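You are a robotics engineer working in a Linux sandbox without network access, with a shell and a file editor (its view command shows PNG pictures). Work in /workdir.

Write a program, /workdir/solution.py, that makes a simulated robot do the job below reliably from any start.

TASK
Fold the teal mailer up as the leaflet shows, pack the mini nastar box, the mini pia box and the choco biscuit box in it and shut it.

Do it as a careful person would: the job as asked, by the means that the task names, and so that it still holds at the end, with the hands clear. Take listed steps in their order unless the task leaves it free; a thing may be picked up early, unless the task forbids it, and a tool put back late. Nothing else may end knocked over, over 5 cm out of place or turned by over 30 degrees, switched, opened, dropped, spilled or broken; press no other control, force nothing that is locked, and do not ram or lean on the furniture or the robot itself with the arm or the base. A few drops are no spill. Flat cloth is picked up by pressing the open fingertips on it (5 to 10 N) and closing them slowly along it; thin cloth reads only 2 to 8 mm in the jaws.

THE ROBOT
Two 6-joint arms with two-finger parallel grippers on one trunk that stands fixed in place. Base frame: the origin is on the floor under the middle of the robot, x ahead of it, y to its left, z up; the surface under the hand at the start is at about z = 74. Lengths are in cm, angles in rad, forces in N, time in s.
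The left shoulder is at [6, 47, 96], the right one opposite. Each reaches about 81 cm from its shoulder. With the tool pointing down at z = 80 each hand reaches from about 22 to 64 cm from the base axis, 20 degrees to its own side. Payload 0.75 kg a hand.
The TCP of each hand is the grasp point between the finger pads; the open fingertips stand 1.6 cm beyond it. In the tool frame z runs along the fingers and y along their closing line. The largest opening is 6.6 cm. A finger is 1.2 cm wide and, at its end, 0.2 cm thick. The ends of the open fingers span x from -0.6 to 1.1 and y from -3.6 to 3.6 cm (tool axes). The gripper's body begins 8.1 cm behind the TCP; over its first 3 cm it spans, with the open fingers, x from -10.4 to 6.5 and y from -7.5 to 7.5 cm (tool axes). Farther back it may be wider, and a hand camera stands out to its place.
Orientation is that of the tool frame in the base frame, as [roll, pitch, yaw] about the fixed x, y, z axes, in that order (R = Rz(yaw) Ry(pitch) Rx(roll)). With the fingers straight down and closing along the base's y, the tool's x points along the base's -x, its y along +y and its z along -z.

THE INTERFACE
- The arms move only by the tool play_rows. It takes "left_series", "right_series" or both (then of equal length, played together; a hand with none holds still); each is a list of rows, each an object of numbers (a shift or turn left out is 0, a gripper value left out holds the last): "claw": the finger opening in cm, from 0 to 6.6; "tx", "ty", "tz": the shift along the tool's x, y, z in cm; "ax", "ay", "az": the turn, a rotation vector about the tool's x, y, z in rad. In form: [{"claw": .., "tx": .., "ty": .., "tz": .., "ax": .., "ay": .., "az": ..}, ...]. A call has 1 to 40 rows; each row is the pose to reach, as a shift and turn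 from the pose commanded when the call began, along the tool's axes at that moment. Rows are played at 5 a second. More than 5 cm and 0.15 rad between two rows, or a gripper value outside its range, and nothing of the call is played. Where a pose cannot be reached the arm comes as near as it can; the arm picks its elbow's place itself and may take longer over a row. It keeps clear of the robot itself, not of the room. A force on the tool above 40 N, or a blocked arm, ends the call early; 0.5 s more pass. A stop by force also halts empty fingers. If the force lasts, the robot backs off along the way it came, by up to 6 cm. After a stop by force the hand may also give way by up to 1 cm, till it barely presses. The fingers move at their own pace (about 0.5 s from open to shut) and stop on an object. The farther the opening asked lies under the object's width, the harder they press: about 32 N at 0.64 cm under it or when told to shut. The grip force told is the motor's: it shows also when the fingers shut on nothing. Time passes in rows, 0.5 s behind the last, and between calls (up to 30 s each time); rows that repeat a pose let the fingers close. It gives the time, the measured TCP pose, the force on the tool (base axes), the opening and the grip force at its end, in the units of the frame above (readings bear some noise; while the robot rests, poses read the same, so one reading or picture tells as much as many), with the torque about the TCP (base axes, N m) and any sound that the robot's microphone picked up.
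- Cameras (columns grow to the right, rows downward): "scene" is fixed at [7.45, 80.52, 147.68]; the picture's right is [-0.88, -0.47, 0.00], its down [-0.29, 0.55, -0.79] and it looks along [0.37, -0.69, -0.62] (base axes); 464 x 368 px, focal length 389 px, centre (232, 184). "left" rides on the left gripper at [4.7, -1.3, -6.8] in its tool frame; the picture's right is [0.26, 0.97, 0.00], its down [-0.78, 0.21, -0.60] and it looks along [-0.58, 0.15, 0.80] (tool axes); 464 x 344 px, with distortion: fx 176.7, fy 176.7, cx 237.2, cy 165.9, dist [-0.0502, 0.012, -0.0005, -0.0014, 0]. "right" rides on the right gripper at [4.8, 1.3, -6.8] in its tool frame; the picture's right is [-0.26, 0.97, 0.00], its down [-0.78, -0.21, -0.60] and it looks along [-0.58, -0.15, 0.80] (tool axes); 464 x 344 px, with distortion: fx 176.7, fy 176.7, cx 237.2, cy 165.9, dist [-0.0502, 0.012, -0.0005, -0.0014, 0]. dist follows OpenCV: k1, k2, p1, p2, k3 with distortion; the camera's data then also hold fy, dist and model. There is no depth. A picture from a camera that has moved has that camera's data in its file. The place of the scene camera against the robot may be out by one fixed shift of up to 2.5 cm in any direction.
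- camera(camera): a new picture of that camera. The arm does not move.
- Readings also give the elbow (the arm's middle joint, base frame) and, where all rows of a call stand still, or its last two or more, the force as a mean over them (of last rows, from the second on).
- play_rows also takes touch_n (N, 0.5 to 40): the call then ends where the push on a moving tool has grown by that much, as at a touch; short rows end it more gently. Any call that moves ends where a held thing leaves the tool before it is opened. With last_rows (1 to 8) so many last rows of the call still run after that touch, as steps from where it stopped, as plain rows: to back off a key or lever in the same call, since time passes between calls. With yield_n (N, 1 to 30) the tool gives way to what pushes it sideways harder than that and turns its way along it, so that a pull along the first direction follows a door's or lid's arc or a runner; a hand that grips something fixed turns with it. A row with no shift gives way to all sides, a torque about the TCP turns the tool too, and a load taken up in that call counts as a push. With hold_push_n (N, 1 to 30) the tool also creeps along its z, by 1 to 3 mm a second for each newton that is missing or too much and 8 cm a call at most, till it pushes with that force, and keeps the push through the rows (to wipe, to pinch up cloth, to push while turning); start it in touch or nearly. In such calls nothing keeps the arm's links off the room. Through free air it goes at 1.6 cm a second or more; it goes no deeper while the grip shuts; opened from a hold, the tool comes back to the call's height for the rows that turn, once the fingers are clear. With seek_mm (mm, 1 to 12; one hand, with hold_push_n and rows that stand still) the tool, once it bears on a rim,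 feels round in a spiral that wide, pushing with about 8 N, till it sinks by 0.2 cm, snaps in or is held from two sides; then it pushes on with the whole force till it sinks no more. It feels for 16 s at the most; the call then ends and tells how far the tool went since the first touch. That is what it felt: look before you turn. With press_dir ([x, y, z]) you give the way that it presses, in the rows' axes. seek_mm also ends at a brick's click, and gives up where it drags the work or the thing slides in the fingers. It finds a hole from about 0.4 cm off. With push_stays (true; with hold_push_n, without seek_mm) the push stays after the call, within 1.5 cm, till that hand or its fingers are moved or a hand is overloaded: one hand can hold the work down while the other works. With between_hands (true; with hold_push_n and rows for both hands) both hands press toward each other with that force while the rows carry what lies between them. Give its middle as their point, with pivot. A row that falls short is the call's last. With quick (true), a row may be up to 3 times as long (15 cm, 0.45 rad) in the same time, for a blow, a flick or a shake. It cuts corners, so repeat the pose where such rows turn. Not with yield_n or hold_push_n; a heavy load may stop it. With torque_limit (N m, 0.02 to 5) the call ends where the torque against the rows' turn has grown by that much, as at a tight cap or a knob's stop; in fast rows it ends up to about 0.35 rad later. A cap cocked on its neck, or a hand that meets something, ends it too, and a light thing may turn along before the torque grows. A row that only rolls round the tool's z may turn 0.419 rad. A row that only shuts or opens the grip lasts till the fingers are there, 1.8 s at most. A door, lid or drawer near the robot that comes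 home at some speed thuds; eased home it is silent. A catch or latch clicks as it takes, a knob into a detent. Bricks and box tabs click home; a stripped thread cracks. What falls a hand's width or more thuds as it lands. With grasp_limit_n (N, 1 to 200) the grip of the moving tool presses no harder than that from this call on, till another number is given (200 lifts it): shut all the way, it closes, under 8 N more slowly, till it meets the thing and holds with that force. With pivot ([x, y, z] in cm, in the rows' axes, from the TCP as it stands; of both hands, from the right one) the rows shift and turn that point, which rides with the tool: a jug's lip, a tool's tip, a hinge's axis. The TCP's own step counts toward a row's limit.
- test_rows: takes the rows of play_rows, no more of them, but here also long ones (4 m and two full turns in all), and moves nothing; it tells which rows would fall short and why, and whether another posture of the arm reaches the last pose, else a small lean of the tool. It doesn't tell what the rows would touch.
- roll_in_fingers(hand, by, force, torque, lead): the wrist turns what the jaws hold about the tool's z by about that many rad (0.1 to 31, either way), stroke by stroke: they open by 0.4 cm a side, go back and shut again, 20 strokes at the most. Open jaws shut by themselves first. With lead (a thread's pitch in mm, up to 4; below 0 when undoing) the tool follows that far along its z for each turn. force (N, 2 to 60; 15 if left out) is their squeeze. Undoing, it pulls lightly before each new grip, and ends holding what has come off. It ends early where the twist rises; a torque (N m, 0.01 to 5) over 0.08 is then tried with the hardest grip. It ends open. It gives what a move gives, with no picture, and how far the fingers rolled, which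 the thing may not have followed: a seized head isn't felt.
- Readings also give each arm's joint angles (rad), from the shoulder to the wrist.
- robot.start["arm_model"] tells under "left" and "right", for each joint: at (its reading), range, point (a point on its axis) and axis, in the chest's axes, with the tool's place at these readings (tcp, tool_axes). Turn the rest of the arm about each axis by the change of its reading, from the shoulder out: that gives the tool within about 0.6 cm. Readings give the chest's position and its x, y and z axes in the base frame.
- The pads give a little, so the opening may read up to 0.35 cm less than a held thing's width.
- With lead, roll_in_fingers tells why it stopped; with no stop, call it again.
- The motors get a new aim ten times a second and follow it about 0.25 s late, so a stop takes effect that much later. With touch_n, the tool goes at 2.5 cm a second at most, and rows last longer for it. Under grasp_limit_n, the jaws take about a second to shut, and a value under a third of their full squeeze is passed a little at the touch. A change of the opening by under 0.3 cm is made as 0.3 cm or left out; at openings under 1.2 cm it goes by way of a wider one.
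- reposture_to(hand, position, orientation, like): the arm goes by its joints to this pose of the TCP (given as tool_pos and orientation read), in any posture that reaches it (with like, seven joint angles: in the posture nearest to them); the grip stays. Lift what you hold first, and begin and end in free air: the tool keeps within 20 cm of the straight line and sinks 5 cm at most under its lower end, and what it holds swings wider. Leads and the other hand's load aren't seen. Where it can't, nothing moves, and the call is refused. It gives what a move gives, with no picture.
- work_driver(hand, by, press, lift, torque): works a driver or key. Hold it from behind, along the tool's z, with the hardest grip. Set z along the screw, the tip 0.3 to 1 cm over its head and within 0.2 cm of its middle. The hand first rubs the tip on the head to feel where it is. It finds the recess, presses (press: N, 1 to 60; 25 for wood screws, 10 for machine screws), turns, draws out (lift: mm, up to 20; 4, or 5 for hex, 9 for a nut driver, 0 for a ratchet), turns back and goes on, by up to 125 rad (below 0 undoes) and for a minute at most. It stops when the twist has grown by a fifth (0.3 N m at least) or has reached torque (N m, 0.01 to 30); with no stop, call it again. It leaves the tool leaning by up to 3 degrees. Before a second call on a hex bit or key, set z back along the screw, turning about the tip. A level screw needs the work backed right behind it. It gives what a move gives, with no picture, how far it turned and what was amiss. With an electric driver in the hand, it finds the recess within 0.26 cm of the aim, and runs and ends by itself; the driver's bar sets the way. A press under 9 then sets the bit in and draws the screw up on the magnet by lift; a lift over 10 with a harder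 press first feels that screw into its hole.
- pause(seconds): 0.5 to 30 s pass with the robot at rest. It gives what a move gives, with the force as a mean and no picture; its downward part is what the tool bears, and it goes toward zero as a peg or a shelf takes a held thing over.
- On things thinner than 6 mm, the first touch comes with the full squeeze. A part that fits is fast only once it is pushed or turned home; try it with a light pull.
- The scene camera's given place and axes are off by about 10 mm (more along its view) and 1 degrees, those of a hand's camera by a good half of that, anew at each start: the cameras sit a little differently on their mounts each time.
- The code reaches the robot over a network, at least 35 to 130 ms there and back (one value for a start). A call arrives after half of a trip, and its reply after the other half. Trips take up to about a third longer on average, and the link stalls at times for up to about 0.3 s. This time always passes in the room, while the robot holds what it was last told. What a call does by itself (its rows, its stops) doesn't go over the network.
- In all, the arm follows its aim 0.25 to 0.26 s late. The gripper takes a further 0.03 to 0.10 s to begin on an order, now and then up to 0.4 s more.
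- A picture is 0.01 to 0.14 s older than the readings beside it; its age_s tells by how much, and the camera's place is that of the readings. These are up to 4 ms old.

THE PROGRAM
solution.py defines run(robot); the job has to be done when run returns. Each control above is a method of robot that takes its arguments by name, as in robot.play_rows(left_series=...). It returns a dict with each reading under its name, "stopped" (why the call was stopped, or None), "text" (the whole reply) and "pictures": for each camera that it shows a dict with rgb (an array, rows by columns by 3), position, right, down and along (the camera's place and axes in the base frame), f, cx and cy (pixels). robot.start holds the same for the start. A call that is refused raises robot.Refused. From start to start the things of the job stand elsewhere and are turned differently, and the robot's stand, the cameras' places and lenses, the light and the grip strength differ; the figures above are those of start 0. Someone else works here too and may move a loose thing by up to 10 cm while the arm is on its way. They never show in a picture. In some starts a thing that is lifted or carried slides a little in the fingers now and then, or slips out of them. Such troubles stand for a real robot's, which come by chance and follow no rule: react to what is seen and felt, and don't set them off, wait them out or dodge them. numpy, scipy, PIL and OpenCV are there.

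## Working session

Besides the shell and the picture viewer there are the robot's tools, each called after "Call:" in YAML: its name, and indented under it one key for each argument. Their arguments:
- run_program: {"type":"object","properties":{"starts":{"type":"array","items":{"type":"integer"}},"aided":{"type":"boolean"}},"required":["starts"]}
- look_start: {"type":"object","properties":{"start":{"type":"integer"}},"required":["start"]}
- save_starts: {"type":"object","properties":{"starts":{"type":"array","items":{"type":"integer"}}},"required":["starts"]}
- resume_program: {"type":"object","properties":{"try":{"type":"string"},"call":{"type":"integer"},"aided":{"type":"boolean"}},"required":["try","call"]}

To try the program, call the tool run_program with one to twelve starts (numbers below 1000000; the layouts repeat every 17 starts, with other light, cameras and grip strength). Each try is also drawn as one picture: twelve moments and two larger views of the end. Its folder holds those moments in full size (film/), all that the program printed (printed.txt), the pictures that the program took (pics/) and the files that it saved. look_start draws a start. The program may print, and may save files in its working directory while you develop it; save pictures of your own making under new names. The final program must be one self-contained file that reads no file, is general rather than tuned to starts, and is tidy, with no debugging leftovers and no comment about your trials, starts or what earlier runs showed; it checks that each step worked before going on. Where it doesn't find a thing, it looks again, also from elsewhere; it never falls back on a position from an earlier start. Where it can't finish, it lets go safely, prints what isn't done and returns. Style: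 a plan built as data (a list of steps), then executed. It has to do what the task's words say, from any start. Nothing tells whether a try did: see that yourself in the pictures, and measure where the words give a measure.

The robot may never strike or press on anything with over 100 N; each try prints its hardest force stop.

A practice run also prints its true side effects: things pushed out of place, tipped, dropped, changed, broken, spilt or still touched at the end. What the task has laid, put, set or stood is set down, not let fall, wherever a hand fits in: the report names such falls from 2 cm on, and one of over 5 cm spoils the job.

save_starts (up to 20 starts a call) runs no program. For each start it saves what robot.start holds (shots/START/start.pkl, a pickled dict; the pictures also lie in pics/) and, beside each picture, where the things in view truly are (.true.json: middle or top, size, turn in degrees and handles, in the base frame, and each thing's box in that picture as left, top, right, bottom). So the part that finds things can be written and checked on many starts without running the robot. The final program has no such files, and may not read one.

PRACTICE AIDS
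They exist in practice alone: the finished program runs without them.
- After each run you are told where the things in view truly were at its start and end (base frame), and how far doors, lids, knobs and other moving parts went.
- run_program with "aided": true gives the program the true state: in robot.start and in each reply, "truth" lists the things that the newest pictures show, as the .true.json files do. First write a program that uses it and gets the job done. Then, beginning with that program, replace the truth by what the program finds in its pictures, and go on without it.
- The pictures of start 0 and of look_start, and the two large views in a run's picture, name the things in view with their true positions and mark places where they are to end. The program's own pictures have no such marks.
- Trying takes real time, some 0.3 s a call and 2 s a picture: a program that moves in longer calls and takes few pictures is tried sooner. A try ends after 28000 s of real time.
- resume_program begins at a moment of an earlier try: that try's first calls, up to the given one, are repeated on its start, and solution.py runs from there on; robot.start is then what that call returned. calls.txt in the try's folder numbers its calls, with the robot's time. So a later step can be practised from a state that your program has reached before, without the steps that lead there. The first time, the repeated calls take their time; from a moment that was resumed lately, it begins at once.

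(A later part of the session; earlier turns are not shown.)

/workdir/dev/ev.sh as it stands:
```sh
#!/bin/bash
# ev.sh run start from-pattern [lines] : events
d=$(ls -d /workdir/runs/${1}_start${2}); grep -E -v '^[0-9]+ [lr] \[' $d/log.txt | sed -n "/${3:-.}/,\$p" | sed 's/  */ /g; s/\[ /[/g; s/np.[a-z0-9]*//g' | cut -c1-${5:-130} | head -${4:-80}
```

Call:
run_program:
  starts: [34,43,44,46,48,49,50,53]
  aided: true

```text
start 34: the program ran to its end; ended at 1270 s after 502 calls; force stops 0; side effects: none; picture: runs/058_start34/film.png
truly, at the start (base frame, cm): teal mailer middle [29.2, -5.7, 74.1], turned -84.0 degrees; mini nastar box middle [46.1, 26.9, 74.8], turned -18.0 degrees; teal mailer inside top [29.6, -5.6, 74.3], turned -84.0 degrees; mini pia box middle [57.4, -21.1, 74.8], turned -151.0 degrees; choco biscuit box middle [48.9, -38.7, 74.8], turned 165.0 degrees; teal mailer left back ear middle [36.5, 5.8, 74.1], turned to 0.0 degrees (shut 90.0, open 0.0); teal mailer left outer wall middle [28.0, 6.8, 74.1], turned to -0.0 degrees (shut 90.0, open 0.0); teal mailer left wall top middle [27.6, 10.7, 74.1], turned to 0.0 degrees (shut 90.0, open 0.0); teal mailer left inner wall middle [27.2, 14.6, 74.1], turned to 0.0 degrees (shut 90.0, open 0.0); teal mailer left lid wing middle [44.9, 6.3, 74.1], turned to 0.0 degrees (shut 90.0, open 0.0); teal mailer back wall middle [37.7, -4.8, 74.1], turned to -0.0 degrees (shut 90.0, open 0.0); teal mailer left front ear middle [19.8, 4.1, 74.1], turned to -0.0 degrees (shut 90.0, open 0.0); teal mailer lid middle [46.1, -4.0, 74.1], turned to -0.0 degrees (shut 90.0, open 0.0); teal mailer right inner wall middle [31.2, -25.9, 74.1], turned to 0.0 degrees (shut 90.0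, open 0.0); teal mailer right lid wing middle [47.0, -14.3, 74.1], turned to 0.0 degrees (shut 90.0, open 0.0); teal mailer front wall middle [20.7, -6.5, 74.1], turned to -0.0 degrees (shut 90.0, open 0.0)
truly, at the end (base frame, cm): teal mailer middle [37.2, -2.4, 74.2], turned -89.0 degrees; mini pia box middle [37.3, -2.5, 76.7], turned 91.0 degrees; choco biscuit box middle [37.4, -2.1, 78.3], turned -89.0 degrees; teal mailer right wall top middle [37.4, -10.9, 81.4], turned to 93.7 degrees (shut 90.0, open 0.0); teal mailer left wall top middle [37.0, 6.1, 81.4], turned to 94.8 degrees (shut 90.0, open 0.0); teal mailer right outer wall middle [37.4, -11.3, 77.8], turned to 89.6 degrees (shut 90.0, open 0.0); teal mailer left outer wall middle [37.0, 6.4, 77.8], turned to 89.6 degrees (shut 90.0, open 0.0); teal mailer right inner wall middle [37.4, -10.5, 77.8], turned to 85.7 degrees (shut 90.0, open 0.0); teal mailer right lid wing middle [37.6, -9.8, 78.6], turned to 95.8 degrees (shut 90.0, open 0.0); teal mailer left inner wall middle [37.0, 5.7, 77.8], turned to 84.6 degrees (shut 90.0, open 0.0); teal mailer left lid wing middle [37.3, 5.1, 78.6], turned to 95.2 degrees (shut 90.0, open 0.0); teal mailer lid middle [37.2, -2.4, 81.3], turned to 91.3 degrees (shut 90.0, open 0.0); teal mailer tuck flap middle [32.6, -2.5, 77.8], turned to 88.3 degrees (shut 90.0, open 0.0); teal mailer front wall middle [32.3, -2.5, 77.8], turned to 89.3 degrees (shut 90.0, open 0.0); teal mailer back wall middle [42.0, -2.3, 77.8], turned to 91.0 degrees (shut 90.0, open 0.0); leaflet middle [72.3, 35.6, 87.3], turned -96.0 degrees
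truly, parts that move: teal mailer left back ear turns from 90 (shut) to 0 (open) degrees: 0 at the start, -72.2 to 161.2 on the way, 89.4 at the end; teal mailer left outer wall turns from 90 (shut) to 0 (open) degrees: -0 at the start, -0.1 to 90.4 on the way, 89.6 at the end; teal mailer left wall top turns from 90 (shut) to 0 (open) degrees: 0 at the start, 0 to 98.6 on the way, 94.8 at the end; teal mailer left inner wall turns from 90 (shut) to 0 (open) degrees: 0 at the start, 0 to 109.6 on the way, 84.6 at the end; teal mailer left lid wing turns from 90 (shut) to 0 (open) degrees: 0 at the start, 0 to 163.2 on the way, 95.2 at the end; teal mailer back wall turns from 90 (shut) to 0 (open) degrees: -0 at the start, -0 to 97.4 on the way, 91 at the end; teal mailer left front ear turns from 90 (shut) to 0 (open) degrees: -0 at the start, -30.2 to 161.4 on the way, 89.4 at the end; teal mailer lid turns from 90 (shut) to 0 (open) degrees: -0 at the start, -71.5 to 91.5 on the way, 91.3 at the end
The mailer is folded, packed and shut.

start 43: the program ran to its end; ended at 1377 s after 564 calls; force stops 0; side effects: none; picture: runs/058_start43/film.png
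truly, at the start (base frame, cm): teal mailer middle [29.7, 7.7, 74.1], turned -119.0 degrees; mini nastar box middle [31.2, 35.2, 74.8], turned 50.0 degrees; teal mailer inside top [30.0, 7.5, 74.3], turned -119.0 degrees; mini pia box middle [54.7, -19.9, 74.8], turned -30.0 degrees; choco biscuit box middle [29.5, -32.3, 74.8], turned -44.0 degrees; teal mailer left outer wall middle [35.7, 18.7, 74.1], turned to -0.0 degrees (shut 90.0, open 0.0); teal mailer left front ear middle [27.5, 21.1, 74.1], turned to -0.0 degrees (shut 90.0, open 0.0); teal mailer left wall top middle [37.7, 22.2, 74.1], turned to 0.0 degrees (shut 90.0, open 0.0); teal mailer left back ear middle [42.2, 13.0, 74.1], turned to 0.0 degrees (shut 90.0, open 0.0); teal mailer front wall middle [22.2, 11.9, 74.1], turned to -0.0 degrees (shut 90.0, open 0.0); teal mailer back wall middle [37.2, 3.6, 74.1], turned to -0.0 degrees (shut 90.0, open 0.0); teal mailer right back ear middle [31.9, -5.6, 74.1], turned to 0.0 degrees (shut 90.0, open 0.0); teal mailer right lid wing middle [39.4, -9.5, 74.1], turned to 0.0 degrees (shut 90.0, open 0.0); teal mailer left inner wall middle [39.5, 25.6, 74.1], turned to 0.0 degrees (shut 90.0, open 0.0); teal mailer right outer wall middle [23.7, -3.2, 74.1], turned to -0.0 degrees (shut 90.0, open 0.0); teal mailer right wall top middle [21.7, -6.7, 74.1], turned to 0.0 degrees (shut 90.0, open 0.0)
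truly, at the end (base frame, cm): teal mailer middle [37.2, -1.3, 74.2], turned -89.0 degrees; mini nastar box middle [37.1, -1.3, 75.1], turned 92.0 degrees; mini pia box middle [37.2, -1.3, 76.7], turned -90.0 degrees; choco biscuit box middle [37.1, -1.3, 78.3], turned -90.0 degrees; teal mailer right wall top middle [37.4, -9.8, 81.4], turned to 93.5 degrees (shut 90.0, open 0.0); teal mailer left wall top middle [37.0, 7.2, 81.4], turned to 94.8 degrees (shut 90.0, open 0.0); teal mailer right outer wall middle [37.4, -10.2, 77.8], turned to 89.7 degrees (shut 90.0, open 0.0); teal mailer left outer wall middle [37.0, 7.5, 77.8], turned to 89.7 degrees (shut 90.0, open 0.0); teal mailer right inner wall middle [37.3, -9.5, 77.8], turned to 85.9 degrees (shut 90.0, open 0.0); teal mailer right lid wing middle [37.6, -8.7, 78.6], turned to 96.2 degrees (shut 90.0, open 0.0); teal mailer left inner wall middle [37.0, 6.8, 77.8], turned to 84.6 degrees (shut 90.0, open 0.0); teal mailer left lid wing middle [37.2, 6.2, 78.6], turned to 94.5 degrees (shut 90.0, open 0.0); teal mailer lid middle [37.2, -1.3, 81.3], turned to 91.0 degrees (shut 90.0, open 0.0); teal mailer tuck flap middle [32.5, -1.4, 77.8], turned to 88.7 degrees (shut 90.0, open 0.0); teal mailer front wall middle [32.2, -1.4, 77.8], turned to 89.3 degrees (shut 90.0, open 0.0); leaflet middle [76.7, 34.3, 87.3], turned -90.0 degrees
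truly, parts that move: teal mailer left outer wall turns from 90 (shut) to 0 (open) degrees: -0 at the start, -0.1 to 90.4 on the way, 89.7 at the end; teal mailer left front ear turns from 90 (shut) to 0 (open) degrees: -0 at the start, -36.9 to 161.6 on the way, 89.5 at the end; teal mailer left wall top turns from 90 (shut) to 0 (open) degrees: 0 at the start, -0.1 to 96.9 on the way, 94.8 at the end; teal mailer left back ear turns from 90 (shut) to 0 (open) degrees: 0 at the start, -74.1 to 159.1 on the way, 89.4 at the end; teal mailer front wall turns from 90 (shut) to 0 (open) degrees: -0 at the start, -0 to 150.8 on the way, 89.3 at the end; teal mailer back wall turns from 90 (shut) to 0 (open) degrees: -0 at the start, -0 to 98.4 on the way, 91 at the end; teal mailer right back ear turns from 90 (shut) to 0 (open) degrees: 0 at the start, -74.1 to 161.3 on the way, 90 at the end; teal mailer right lid wing turns from 90 (shut) to 0 (open) degrees: 0 at the start, -22.4 to 164.8 on the way, 96.2 at the end
The mailer is folded, packed and shut.

start 44: the program ran to its end; ended at 1043 s after 421 calls; force stops 0; side effects: none; picture: runs/058_start44/film.png
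truly, at the start (base frame, cm): teal mailer middle [40.1, -15.9, 74.1], turned -116.0 degrees; mini nastar box middle [29.1, 17.3, 74.8], turned -6.0 degrees; teal mailer inside top [40.5, -16.1, 74.3], turned -116.0 degrees; mini pia box middle [31.8, -48.4, 74.8], turned -160.0 degrees; choco biscuit box middle [44.0, -36.9, 74.8], turned -17.0 degrees; teal mailer right inner wall middle [31.3, -34.3, 74.1], turned to -0.0 degrees (shut 90.0, open 0.0); teal mailer right wall top middle [33.0, -30.8, 74.1], turned to -0.0 degrees (shut 90.0, open 0.0); teal mailer right outer wall middle [34.7, -27.2, 74.1], turned to 0.0 degrees (shut 90.0, open 0.0); teal mailer left front ear middle [37.2, -2.7, 74.1], turned to -0.0 degrees (shut 90.0, open 0.0); teal mailer right back ear middle [43.1, -29.1, 74.1], turned to 0.0 degrees (shut 90.0, open 0.0); teal mailer right front ear middle [27.9, -21.9, 74.1], turned to -0.0 degrees (shut 90.0, open 0.0); teal mailer front wall middle [32.5, -12.2, 74.1], turned to 0.0 degrees (shut 90.0, open 0.0); teal mailer left outer wall middle [45.6, -4.6, 74.1], turned to 0.0 degrees (shut 90.0, open 0.0); teal mailer right lid wing middle [50.8, -32.5, 74.1], turned to 0.0 degrees (shut 90.0, open 0.0); teal mailer left wall top middle [47.3, -1.1, 74.1], turned to -0.0 degrees (shut 90.0, open 0.0); teal mailer left inner wall middle [49.0, 2.5, 74.1], turned to -0.0 degrees (shut 90.0, open 0.0)
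truly, at the end (base frame, cm): teal mailer middle [36.8, -1.4, 74.2], turned -92.0 degrees; mini nastar box middle [28.5, 35.8, 74.8], turned -1.0 degrees; teal mailer inside top [37.2, -1.4, 74.3], turned -92.0 degrees; mini pia box middle [31.8, -48.4, 74.8], turned -160.0 degrees; choco biscuit box middle [43.6, -40.6, 74.8], turned -31.0 degrees; teal mailer left inner wall middle [37.3, 18.9, 74.2], turned to 0.2 degrees (shut 90.0, open 0.0); teal mailer right inner wall middle [36.2, -21.8, 74.3], turned to 0.0 degrees (shut 90.0, open 0.0); teal mailer right lid wing middle [44.9, -12.0, 85.0], turned to 1.1 degrees (shut 90.0, open 0.0); teal mailer left wall top middle [37.2, 15.0, 74.2], turned to 0.0 degrees (shut 90.0, open 0.0); teal mailer left lid wing middle [45.4, 8.7, 85.0], turned to 1.2 degrees (shut 90.0, open 0.0); teal mailer right wall top middle [36.3, -17.9, 74.2], turned to 0.2 degrees (shut 90.0, open 0.0); teal mailer right front ear middle [33.7, -10.2, 77.7], turned to 80.2 degrees (shut 90.0, open 0.0); teal mailer left front ear middle [34.2, 7.0, 77.7], turned to 94.2 degrees (shut 90.0, open 0.0); teal mailer left outer wall middle [37.1, 11.1, 74.2], turned to -0.0 degrees (shut 90.0, open 0.0); teal mailer right outer wall middle [36.4, -13.9, 74.2], turned to 0.5 degrees (shut 90.0, open 0.0); teal mailer right back ear middle [39.5, -10.0, 77.8], turned to 91.1 degrees (shut 90.0, open 0.0)
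truly, parts that move: teal mailer right inner wall turns from 90 (shut) to 0 (open) degrees: -0 at the start, -0 to 0.2 on the way, 0 at the end; teal mailer right wall top turns from 90 (shut) to 0 (open) degrees: -0 at the start, -0.1 to 0.2 on the way, 0.2 at the end; teal mailer right outer wall turns from 90 (shut) to 0 (open) degrees: 0 at the start, 0 to 0.6 on the way, 0.5 at the end; teal mailer left front ear turns from 90 (shut) to 0 (open) degrees: -0 at the start, -29.6 to 160.7 on the way, 94.2 at the end; teal mailer right back ear turns from 90 (shut) to 0 (open) degrees: 0 at the start, -73.4 to 160.5 on the way, 91.1 at the end; teal mailer right front ear turns from 90 (shut) to 0 (open) degrees: -0 at the start, -29.6 to 160.6 on the way, 80.2 at the end; teal mailer front wall turns from 90 (shut) to 0 (open) degrees: 0 at the start, 0 to 149.1 on the way, 89 at the end; teal mailer left outer wall turns from 90 (shut) to 0 (open) degrees: 0 at the start, 0 to 2.5 on the way, -0 at the end
In the move pry, a hand fell short.
Could not roll the left side wall over the ears: it did not work in 8 tries. Not done: roll the left side wall over the ears; roll the right side wall over the ears; pack the mini nastar box; pack the mini pia box; pack the choco biscuit box; fold the tuck flap; fold the right wing in; fold the left wing in; shut the lid

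start 46: the program ran to its end; ended at 1299 s after 533 calls; force stops 0; side effects: none; picture: runs/058_start46/film.png
truly, at the start (base frame, cm): teal mailer middle [25.3, -4.9, 74.1], turned -96.0 degrees; mini nastar box middle [22.8, 33.2, 74.8], turned 78.0 degrees; teal mailer inside top [25.7, -4.9, 74.3], turned -96.0 degrees; mini pia box middle [33.4, -32.1, 74.8], turned 169.0 degrees; choco biscuit box middle [50.4, -26.5, 74.8], turned -123.0 degrees; teal mailer left outer wall middle [26.7, 7.6, 74.1], turned to -0.0 degrees (shut 90.0, open 0.0); teal mailer left back ear middle [34.9, 4.8, 74.1], turned to 0.0 degrees (shut 90.0, open 0.0); teal mailer left wall top middle [27.2, 11.5, 74.1], turned to 0.0 degrees (shut 90.0, open 0.0); teal mailer back wall middle [33.9, -5.8, 74.1], turned to -0.0 degrees (shut 90.0, open 0.0); teal mailer left front ear middle [18.2, 6.7, 74.1], turned to -0.0 degrees (shut 90.0, open 0.0); teal mailer left inner wall middle [27.6, 15.4, 74.1], turned to 0.0 degrees (shut 90.0, open 0.0); teal mailer front wall middle [16.9, -3.9, 74.1], turned to -0.0 degrees (shut 90.0, open 0.0); teal mailer left lid wing middle [43.2, 3.6, 74.1], turned to 0.0 degrees (shut 90.0, open 0.0); teal mailer lid middle [42.2, -6.8, 74.1], turned to -0.0 degrees (shut 90.0, open 0.0); teal mailer right lid wing middle [40.9, -17.0, 74.1], turned to 0.0 degrees (shut 90.0, open 0.0); teal mailer right back ear middle [32.5, -16.4, 74.1], turned to 0.0 degrees (shut 90.0, open 0.0)
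truly, at the end (base frame, cm): teal mailer middle [37.9, -1.1, 74.1], turned -86.0 degrees; mini pia box middle [38.0, -1.3, 76.7], turned 92.0 degrees; choco biscuit box middle [37.7, -1.2, 78.3], turned -86.0 degrees; teal mailer right wall top middle [38.4, -9.6, 81.4], turned to 93.4 degrees (shut 90.0, open 0.0); teal mailer left wall top middle [37.3, 7.4, 81.4], turned to 93.4 degrees (shut 90.0, open 0.0); teal mailer right outer wall middle [38.5, -10.0, 77.8], turned to 89.6 degrees (shut 90.0, open 0.0); teal mailer left outer wall middle [37.3, 7.7, 77.8], turned to 89.7 degrees (shut 90.0, open 0.0); teal mailer right inner wall middle [38.4, -9.3, 77.8], turned to 86.0 degrees (shut 90.0, open 0.0); teal mailer right lid wing middle [38.6, -8.6, 78.6], turned to 95.1 degrees (shut 90.0, open 0.0); teal mailer left inner wall middle [37.3, 7.0, 77.9], turned to 86.1 degrees (shut 90.0, open 0.0); teal mailer left lid wing middle [37.6, 6.2, 78.6], turned to 97.0 degrees (shut 90.0, open 0.0); teal mailer lid middle [37.9, -1.1, 81.2], turned to 91.4 degrees (shut 90.0, open 0.0); teal mailer tuck flap middle [33.2, -1.4, 77.7], turned to 88.3 degrees (shut 90.0, open 0.0); teal mailer front wall middle [32.9, -1.5, 77.8], turned to 89.3 degrees (shut 90.0, open 0.0); teal mailer back wall middle [42.7, -0.8, 77.8], turned to 91.0 degrees (shut 90.0, open 0.0); leaflet middle [68.1, 34.2, 87.3], turned -71.0 degrees
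truly, parts that move: teal mailer left outer wall turns from 90 (shut) to 0 (open) degrees: -0 at the start, -0.1 to 90.4 on the way, 89.7 at the end; teal mailer left back ear turns from 90 (shut) to 0 (open) degrees: 0 at the start, -69.2 to 159 on the way, 90.1 at the end; teal mailer left wall top turns from 90 (shut) to 0 (open) degrees: 0 at the start, -0.1 to 98.6 on the way, 93.4 at the end; teal mailer back wall turns from 90 (shut) to 0 (open) degrees: -0 at the start, -0 to 96.5 on the way, 91 at the end; teal mailer left front ear turns from 90 (shut) to 0 (open) degrees: -0 at the start, -38.7 to 160.9 on the way, 89.7 at the end; teal mailer left inner wall turns from 90 (shut) to 0 (open) degrees: 0 at the start, 0 to 109.6 on the way, 86.1 at the end; teal mailer front wall turns from 90 (shut) to 0 (open) degrees: -0 at the start, -0 to 151.2 on the way, 89.3 at the end; teal mailer left lid wing turns from 90 (shut) to 0 (open) degrees: 0 at the start, 0 to 166.2 on the way, 97 at the end
The mailer is folded, packed and shut.

start 48: the program ran to its end; ended at 1457 s after 594 calls; force stops 0; side effects: none; picture: runs/058_start48/film.png
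truly, at the start (base frame, cm): teal mailer middle [35.8, 3.4, 74.1], turned -121.0 degrees; mini nastar box middle [49.6, 37.0, 74.8], turned -66.0 degrees; teal mailer inside top [36.1, 3.2, 74.3], turned -121.0 degrees; mini pia box middle [38.3, -29.1, 74.8], turned 3.0 degrees; choco biscuit box middle [62.2, -21.7, 74.8], turned 173.0 degrees; teal mailer left front ear middle [34.1, 16.8, 74.1], turned to -0.0 degrees (shut 90.0, open 0.0); teal mailer left outer wall middle [42.2, 14.1, 74.1], turned to -0.0 degrees (shut 90.0, open 0.0); teal mailer left wall top middle [44.3, 17.5, 74.1], turned to 0.0 degrees (shut 90.0, open 0.0); teal mailer left inner wall middle [46.3, 20.9, 74.1], turned to 0.0 degrees (shut 90.0, open 0.0); teal mailer right wall top middle [27.3, -10.7, 74.1], turned to 0.0 degrees (shut 90.0, open 0.0); teal mailer right inner wall middle [25.3, -14.1, 74.1], turned to 0.0 degrees (shut 90.0, open 0.0); teal mailer front wall middle [28.5, 7.8, 74.1], turned to -0.0 degrees (shut 90.0, open 0.0); teal mailer right back ear middle [37.5, -10.1, 74.1], turned to 0.0 degrees (shut 90.0, open 0.0); teal mailer right outer wall middle [29.3, -7.3, 74.1], turned to -0.0 degrees (shut 90.0, open 0.0); teal mailer left back ear middle [48.5, 8.2, 74.1], turned to 0.0 degrees (shut 90.0, open 0.0); teal mailer right lid wing middle [44.8, -14.2, 74.1], turned to 0.0 degrees (shut 90.0, open 0.0)
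truly, at the end (base frame, cm): teal mailer middle [38.1, -1.0, 74.2], turned -89.0 degrees; mini pia box middle [38.0, -1.3, 76.7], turned -91.0 degrees; choco biscuit box middle [38.2, -1.2, 78.3], turned 90.0 degrees; teal mailer left wall top middle [38.0, 7.6, 81.4], turned to 94.8 degrees (shut 90.0, open 0.0); teal mailer right wall top middle [38.2, -9.5, 81.4], turned to 93.6 degrees (shut 90.0, open 0.0); teal mailer left outer wall middle [38.0, 7.9, 77.8], turned to 89.6 degrees (shut 90.0, open 0.0); teal mailer right outer wall middle [38.2, -9.8, 77.8], turned to 89.7 degrees (shut 90.0, open 0.0); teal mailer left inner wall middle [38.0, 7.2, 77.8], turned to 84.6 degrees (shut 90.0, open 0.0); teal mailer left lid wing middle [38.3, 6.5, 78.6], turned to 96.0 degrees (shut 90.0, open 0.0); teal mailer right inner wall middle [38.2, -9.1, 77.8], turned to 85.8 degrees (shut 90.0, open 0.0); teal mailer right lid wing middle [38.4, -8.5, 78.6], turned to 94.2 degrees (shut 90.0, open 0.0); teal mailer lid middle [38.1, -1.0, 81.3], turned to 91.3 degrees (shut 90.0, open 0.0); teal mailer tuck flap middle [33.5, -1.0, 77.8], turned to 88.4 degrees (shut 90.0, open 0.0); teal mailer front wall middle [33.2, -1.0, 77.8], turned to 89.3 degrees (shut 90.0, open 0.0); teal mailer back wall middle [42.9, -0.9, 77.8], turned to 91.0 degrees (shut 90.0, open 0.0)
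truly, parts that move: teal mailer left front ear turns from 90 (shut) to 0 (open) degrees: -0 at the start, -40.7 to 163.2 on the way, 89.5 at the end; teal mailer left outer wall turns from 90 (shut) to 0 (open) degrees: -0 at the start, -0.1 to 90.5 on the way, 89.6 at the end; teal mailer left wall top turns from 90 (shut) to 0 (open) degrees: 0 at the start, -0.1 to 98.7 on the way, 94.8 at the end; teal mailer left inner wall turns from 90 (shut) to 0 (open) degrees: 0 at the start, -0.4 to 108.6 on the way, 84.6 at the end; teal mailer right wall top turns from 90 (shut) to 0 (open) degrees: 0 at the start, -0.1 to 94.8 on the way, 93.6 at the end; teal mailer right inner wall turns from 90 (shut) to 0 (open) degrees: 0 at the start, 0 to 109.2 on the way, 85.8 at the end; teal mailer front wall turns from 90 (shut) to 0 (open) degrees: -0 at the start, -0 to 151.8 on the way, 89.3 at the end; teal mailer right back ear turns from 90 (shut) to 0 (open) degrees: 0 at the start, -73.5 to 159.1 on the way, 90 at the end
In the move clear_away, the choco biscuit box has been moved.
While drawing back, a hand cannot reach [ 62. -22.  89.].
While drawing back, a hand cannot reach [ 62. -22.  88.].
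The mailer is folded, packed and shut.

start 49: the program ran to its end; ended at 1277 s after 518 calls; force stops 0; side effects: none; picture: runs/058_start49/film.png
truly, at the start (base frame, cm): teal mailer middle [31.6, 2.1, 74.1], turned -100.0 degrees; mini nastar box middle [40.4, 35.1, 74.8], turned -99.0 degrees; teal mailer inside top [32.0, 2.0, 74.3], turned -100.0 degrees; mini pia box middle [44.7, -36.5, 74.8], turned -2.0 degrees; choco biscuit box middle [40.9, -23.2, 74.8], turned 68.0 degrees; teal mailer left outer wall middle [33.9, 14.4, 74.1], turned to -0.0 degrees (shut 90.0, open 0.0); teal mailer left back ear middle [41.8, 11.1, 74.1], turned to 0.0 degrees (shut 90.0, open 0.0); teal mailer left wall top middle [34.6, 18.3, 74.1], turned to 0.0 degrees (shut 90.0, open 0.0); teal mailer back wall middle [40.1, 0.6, 74.1], turned to -0.0 degrees (shut 90.0, open 0.0); teal mailer left front ear middle [25.3, 14.0, 74.1], turned to -0.0 degrees (shut 90.0, open 0.0); teal mailer front wall middle [23.3, 3.6, 74.1], turned to -0.0 degrees (shut 90.0, open 0.0); teal mailer left inner wall middle [35.2, 22.1, 74.1], turned to 0.0 degrees (shut 90.0, open 0.0); teal mailer right wall top middle [28.7, -14.2, 74.1], turned to 0.0 degrees (shut 90.0, open 0.0); teal mailer right inner wall middle [28.0, -18.0, 74.1], turned to 0.0 degrees (shut 90.0, open 0.0); teal mailer right outer wall middle [29.4, -10.2, 74.1], turned to -0.0 degrees (shut 90.0, open 0.0); teal mailer left lid wing middle [50.0, 9.3, 74.1], turned to 0.0 degrees (shut 90.0, open 0.0)
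truly, at the end (base frame, cm): teal mailer middle [37.2, 0.3, 74.2], turned -90.0 degrees; mini nastar box middle [37.3, 0.2, 75.1], turned -89.0 degrees; mini pia box middle [37.4, 0.2, 76.7], turned 89.0 degrees; choco biscuit box middle [37.4, 0.2, 78.3], turned -91.0 degrees; teal mailer left wall top middle [37.1, 8.8, 81.4], turned to 94.8 degrees (shut 90.0, open 0.0); teal mailer right wall top middle [37.2, -8.2, 81.4], turned to 93.3 degrees (shut 90.0, open 0.0); teal mailer left outer wall middle [37.1, 9.2, 77.8], turned to 89.6 degrees (shut 90.0, open 0.0); teal mailer right outer wall middle [37.2, -8.5, 77.8], turned to 89.6 degrees (shut 90.0, open 0.0); teal mailer left inner wall middle [37.1, 8.5, 77.8], turned to 84.6 degrees (shut 90.0, open 0.0); teal mailer left lid wing middle [37.4, 7.8, 78.6], turned to 95.0 degrees (shut 90.0, open 0.0); teal mailer right inner wall middle [37.2, -7.8, 77.9], turned to 86.2 degrees (shut 90.0, open 0.0); teal mailer right lid wing middle [37.5, -7.1, 78.6], turned to 96.6 degrees (shut 90.0, open 0.0); teal mailer lid middle [37.2, 0.3, 81.2], turned to 91.4 degrees (shut 90.0, open 0.0); teal mailer tuck flap middle [32.5, 0.3, 77.8], turned to 88.3 degrees (shut 90.0, open 0.0); teal mailer front wall middle [32.2, 0.3, 77.8], turned to 89.3 degrees (shut 90.0, open 0.0); teal mailer back wall middle [42.0, 0.3, 77.8], turned to 91.0 degrees (shut 90.0, open 0.0)
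truly, parts that move: teal mailer left outer wall turns from 90 (shut) to 0 (open) degrees: -0 at the start, -0.1 to 90.5 on the way, 89.6 at the end; teal mailer left back ear turns from 90 (shut) to 0 (open) degrees: 0 at the start, -73.3 to 163.2 on the way, 89.4 at the end; teal mailer left wall top turns from 90 (shut) to 0 (open) degrees: 0 at the start, 0 to 96.2 on the way, 94.8 at the end; teal mailer back wall turns from 90 (shut) to 0 (open) degrees: -0 at the start, -0 to 97.8 on the way, 91 at the end; teal mailer left front ear turns from 90 (shut) to 0 (open) degrees: -0 at the start, -36.6 to 162 on the way, 89.4 at the end; teal mailer front wall turns from 90 (shut) to 0 (open) degrees: -0 at the start, -0 to 150.8 on the way, 89.3 at the end; teal mailer left inner wall turns from 90 (shut) to 0 (open) degrees: 0 at the start, 0 to 109.3 on the way, 84.6 at the end; teal mailer right wall top turns from 90 (shut) to 0 (open) degrees: 0 at the start, -0.1 to 94.8 on the way, 93.3 at the end
The mailer is folded, packed and shut.

start 50: the program ran to its end; ended at 233 s after 130 calls; force stops 0; side effects: none; picture: runs/058_start50/film.png
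truly, at the start (base frame, cm): teal mailer middle [35.6, 1.4, 74.1], turned -67.0 degrees; mini nastar box middle [38.8, 32.4, 74.8], turned 78.0 degrees; teal mailer inside top [36.0, 1.5, 74.3], turned -67.0 degrees; mini pia box middle [39.6, -28.8, 74.8], turned 117.0 degrees; choco biscuit box middle [60.6, -21.9, 74.8], turned -82.0 degrees; teal mailer right inner wall middle [43.6, -17.3, 74.1], turned to 0.0 degrees (shut 90.0, open 0.0); teal mailer left outer wall middle [30.7, 12.9, 74.1], turned to -0.0 degrees (shut 90.0, open 0.0); teal mailer right wall top middle [42.1, -13.8, 74.1], turned to 0.0 degrees (shut 90.0, open 0.0); teal mailer right front ear middle [32.1, -11.7, 74.1], turned to -0.0 degrees (shut 90.0, open 0.0); teal mailer left wall top middle [29.1, 16.5, 74.1], turned to 0.0 degrees (shut 90.0, open 0.0); teal mailer left back ear middle [39.1, 14.5, 74.1], turned to 0.0 degrees (shut 90.0, open 0.0); teal mailer right outer wall middle [40.5, -10.1, 74.1], turned to -0.0 degrees (shut 90.0, open 0.0); teal mailer left inner wall middle [27.6, 20.1, 74.1], turned to 0.0 degrees (shut 90.0, open 0.0); teal mailer left front ear middle [23.7, 7.9, 74.1], turned to -0.0 degrees (shut 90.0, open 0.0); teal mailer back wall middle [43.5, 4.8, 74.1], turned to -0.0 degrees (shut 90.0, open 0.0); teal mailer left lid wing middle [47.0, 17.5, 74.1], turned to 0.0 degrees (shut 90.0, open 0.0)
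truly, at the end (base frame, cm): teal mailer middle [35.6, 1.4, 74.1], turned -67.0 degrees; mini nastar box middle [38.8, 32.4, 74.8], turned 78.0 degrees; teal mailer inside top [36.0, 1.5, 74.3], turned -67.0 degrees; mini pia box middle [39.6, -28.8, 74.8], turned 117.0 degrees; choco biscuit box middle [60.6, -21.9, 74.8], turned -82.0 degrees; teal mailer left inner wall middle [27.6, 20.1, 74.1], turned to 0.0 degrees (shut 90.0, open 0.0); teal mailer left wall top middle [29.1, 16.5, 74.1], turned to 0.0 degrees (shut 90.0, open 0.0); teal mailer left outer wall middle [30.7, 12.9, 74.1], turned to -0.0 degrees (shut 90.0, open 0.0); teal mailer left back ear middle [39.1, 14.5, 74.1], turned to 0.0 degrees (shut 90.0, open 0.0); teal mailer right front ear middle [32.1, -11.7, 74.1], turned to -0.0 degrees (shut 90.0, open 0.0); teal mailer right inner wall middle [43.6, -17.3, 74.1], turned to 0.0 degrees (shut 90.0, open 0.0); teal mailer right wall top middle [42.1, -13.8, 74.1], turned to 0.0 degrees (shut 90.0, open 0.0); teal mailer right outer wall middle [40.5, -10.1, 74.1], turned to -0.0 degrees (shut 90.0, open 0.0); teal mailer left lid wing middle [47.0, 17.5, 74.1], turned to 0.0 degrees (shut 90.0, open 0.0); teal mailer left front ear middle [23.7, 7.9, 74.1], turned to -0.0 degrees (shut 90.0, open 0.0); teal mailer back wall middle [43.5, 4.8, 74.1], turned to -0.0 degrees (shut 90.0, open 0.0)
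truly, parts that move: teal mailer right inner wall turns from 90 (shut) to 0 (open) degrees: 0 at the start, 0 to 0 on the way, 0 at the end; teal mailer left outer wall turns from 90 (shut) to 0 (open) degrees: -0 at the start, -0 to -0 on the way, -0 at the end; teal mailer right wall top turns from 90 (shut) to 0 (open) degrees: 0 at the start, 0 to 0 on the way, 0 at the end; teal mailer right front ear turns from 90 (shut) to 0 (open) degrees: -0 at the start, -0 to -0 on the way, -0 at the end; teal mailer left wall top turns from 90 (shut) to 0 (open) degrees: 0 at the start, 0 to 0 on the way, 0 at the end; teal mailer left back ear turns from 90 (shut) to 0 (open) degrees: 0 at the start, 0 to 0 on the way, 0 at the end; teal mailer right outer wall turns from 90 (shut) to 0 (open) degrees: -0 at the start, -0 to -0 on the way, -0 at the end; teal mailer left inner wall turns from 90 (shut) to 0 (open) degrees: 0 at the start, 0 to 0 on the way, 0 at the end
In the move clear_away, the right hand cannot reach [ 61. -22.  86.].
In the move clear_away, the right hand cannot reach [ 61. -22.  86.].
In the move clear_away, the right hand cannot reach [ 61. -22.  86.].
In the move clear_away, the right hand cannot reach [ 61. -22.  86.].
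In the move clear_away, the right hand cannot reach [ 61. -22.  86.].
In the move clear_away, the right hand cannot reach [ 61. -22.  86.].
In the move clear_away, the right hand cannot reach [ 61. -22.  86.].
In the move clear_away, the right hand cannot reach [ 61. -22.  86.].
Could not make room: it did not work in 8 tries. Not done: make room; lay the blank square and measure it; keep the room free; raise the front wall; stand the back wall up; stand the front wall up; bring the box within easy reach; fold the right back ear in; fold the right front ear in; fold the left back ear in; fold the left front ear in; roll the left side wall over the ears; roll the right side wall over the ears; pack the mini nastar box; pack the mini pia box; pack the choco biscuit box; fold the tuck flap; fold the right wing in; fold the left wing in; shut the lid

start 53: the program ran to its end; ended at 1302 s after 538 calls; force stops 0; side effects: none; picture: runs/058_start53/film.png
truly, at the start (base frame, cm): teal mailer middle [26.5, 6.2, 74.1], turned -79.0 degrees; mini nastar box middle [35.0, 37.6, 74.8], turned 95.0 degrees; teal mailer inside top [26.9, 6.3, 74.3], turned -79.0 degrees; mini pia box middle [22.6, -26.2, 74.8], turned 85.0 degrees; choco biscuit box middle [38.1, -22.9, 74.8], turned -75.0 degrees; teal mailer left lid wing middle [41.0, 19.6, 74.1], turned to 0.0 degrees (shut 90.0, open 0.0); teal mailer left back ear middle [32.7, 18.3, 74.1], turned to 0.0 degrees (shut 90.0, open 0.0); teal mailer lid middle [43.1, 9.4, 74.1], turned to -0.0 degrees (shut 90.0, open 0.0); teal mailer back wall middle [34.9, 7.8, 74.1], turned to -0.0 degrees (shut 90.0, open 0.0); teal mailer tuck flap middle [51.0, 10.9, 74.1], turned to -0.0 degrees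 (shut 90.0, open 0.0); teal mailer left outer wall middle [24.1, 18.5, 74.1], turned to -0.0 degrees (shut 90.0, open 0.0); teal mailer left wall top middle [23.3, 22.4, 74.1], turned to 0.0 degrees (shut 90.0, open 0.0); teal mailer right inner wall middle [30.3, -13.8, 74.1], turned to 0.0 degrees (shut 90.0, open 0.0); teal mailer right wall top middle [29.6, -10.0, 74.1], turned to 0.0 degrees (shut 90.0, open 0.0); teal mailer left inner wall middle [22.6, 26.2, 74.1], turned to 0.0 degrees (shut 90.0, open 0.0); teal mailer right outer wall middle [28.8, -6.1, 74.1], turned to -0.0 degrees (shut 90.0, open 0.0)
truly, at the end (base frame, cm): teal mailer middle [36.0, -2.4, 74.2], turned -89.0 degrees; mini pia box middle [36.1, -2.7, 76.7], turned 90.0 degrees; choco biscuit box middle [36.1, -2.4, 78.3], turned -90.0 degrees; teal mailer right wall top middle [36.2, -10.9, 81.4], turned to 93.7 degrees (shut 90.0, open 0.0); teal mailer left wall top middle [35.8, 6.1, 81.4], turned to 94.8 degrees (shut 90.0, open 0.0); teal mailer right outer wall middle [36.2, -11.2, 77.8], turned to 89.6 degrees (shut 90.0, open 0.0); teal mailer left outer wall middle [35.8, 6.5, 77.8], turned to 89.6 degrees (shut 90.0, open 0.0); teal mailer right inner wall middle [36.2, -10.5, 77.8], turned to 85.7 degrees (shut 90.0, open 0.0); teal mailer right lid wing middle [36.4, -9.8, 78.6], turned to 96.3 degrees (shut 90.0, open 0.0); teal mailer left inner wall middle [35.8, 5.8, 77.8], turned to 84.6 degrees (shut 90.0, open 0.0); teal mailer left lid wing middle [36.1, 5.1, 78.6], turned to 94.5 degrees (shut 90.0, open 0.0); teal mailer lid middle [36.0, -2.4, 81.2], turned to 91.4 degrees (shut 90.0, open 0.0); teal mailer tuck flap middle [31.4, -2.5, 77.7], turned to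 88.2 degrees (shut 90.0, open 0.0); teal mailer front wall middle [31.1, -2.5, 77.8], turned to 89.3 degrees (shut 90.0, open 0.0); teal mailer back wall middle [40.8, -2.3, 77.8], turned to 91.0 degrees (shut 90.0, open 0.0); leaflet middle [59.0, 41.8, 87.3], turned -89.0 degrees
truly, parts that move: teal mailer left lid wing turns from 90 (shut) to 0 (open) degrees: 0 at the start, 0 to 164.3 on the way, 94.5 at the end; teal mailer left back ear turns from 90 (shut) to 0 (open) degrees: 0 at the start, -74.5 to 157.5 on the way, 89.4 at the end; teal mailer lid turns from 90 (shut) to 0 (open) degrees: -0 at the start, -71.9 to 91.5 on the way, 91.4 at the end; teal mailer back wall turns from 90 (shut) to 0 (open) degrees: -0 at the start, -0 to 98.1 on the way, 91 at the end; teal mailer tuck flap turns from 90 (shut) to 0 (open) degrees: -0 at the start, -0.1 to 136.5 on the way, 88.2 at the end; teal mailer left outer wall turns from 90 (shut) to 0 (open) degrees: -0 at the start, -0.1 to 90.4 on the way, 89.6 at the end; teal mailer left wall top turns from 90 (shut) to 0 (open) degrees: 0 at the start, 0 to 98.7 on the way, 94.8 at the end; teal mailer right inner wall turns from 90 (shut) to 0 (open) degrees: 0 at the start, 0 to 109.3 on the way, 85.7 at the end
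The mailer is folded, packed and shut.
```

```bash
cd /workdir; ls; wc -l src/*.py; cat dev/ret.sh dev/e2.sh dev/lg.sh dev/build.sh; ls -d */ | head -30
```

```text
bak
dev
geo.py
leaf.png
m.png
pics
r.png
rect.py
runs
shots
solution.py
src
start0
   98 src/bench.py
  315 src/core.py
  394 src/fold.py
  304 src/handle.py
  226 src/job.py
  107 src/model.py
   61 src/plan.py
  174 src/track.py
  193 src/vision.py
 1872 total
#!/bin/bash
# ret.sh run : retries and troubles
for d in /workdir/runs/${1}_start*; do echo "#${d##*start}" $(grep -E '^- .* [1-7]$' $d/log.txt | grep -v -E "^- .*\} [0-9.]+ *$" | awk '{k=substr($2,1,1)"."$3($3=="pry"||$3=="crease_tab"||$3=="pack"?"-"$4"-"$5:""); sub(/-\(.*/,"",k); c[k]++} END{for(k in c) printf "%s:%d ",k,c[k]}') "nofit:$(grep -c 'no fit' $d/log.txt)" "drags:$(grep -c '^   drag' $d/log.txt)"; grep -E 'RECOVER|REFUSED|STOP|out of reach' $d/log.txt | grep -v -E '^[0-9]+ [lr] \[-?[78]\.[0-9] -0.4|stopped in row.*\]$' | sed 's/  */ /g' | cut -c1-210 | awk '!s[$0]++' | head -${2:-3}; done
#!/bin/bash
# e2.sh run start from lines drop-regex
/workdir/dev/ev.sh $1 $2 "$3" ${4:-60} 400 | sed -E "s/ (${5:-[lr][fb]e|[lr][ito]})=-?[0-9]+//g; s/ peek / /" | cut -c1-${6:-130}
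#!/bin/bash
# lg.sh run start t0 t1 : all lines between two clocks
d=$(ls -d /workdir/runs/${1}_start${2}); awk -v a=$3 -v b=${4:-99999} '/^[0-9]+ [lr] /{t=$1} t>=a&&t<=b' $d/log.txt | sed 's/  */ /g; s/\[ /[/g' | cut -c1-${5:-200}
#!/bin/bash
# build.sh "<RESUME>" "<UNTIL>" "<more settings>"
cd /workdir
{ echo "import sys; sys.path.insert(0,'/workdir/dev'); import dev, types"; cat src/{core,model,vision,track,bench,fold,handle,plan,job}.py; echo "dev.RESUME=${1:-None}; dev.UNTIL=${2:-None}; ${3:-pass}"; echo "dev.M=types.SimpleNamespace(**globals())"; } > solution.py
bak/
dev/
pics/
runs/
shots/
src/
start0/
```

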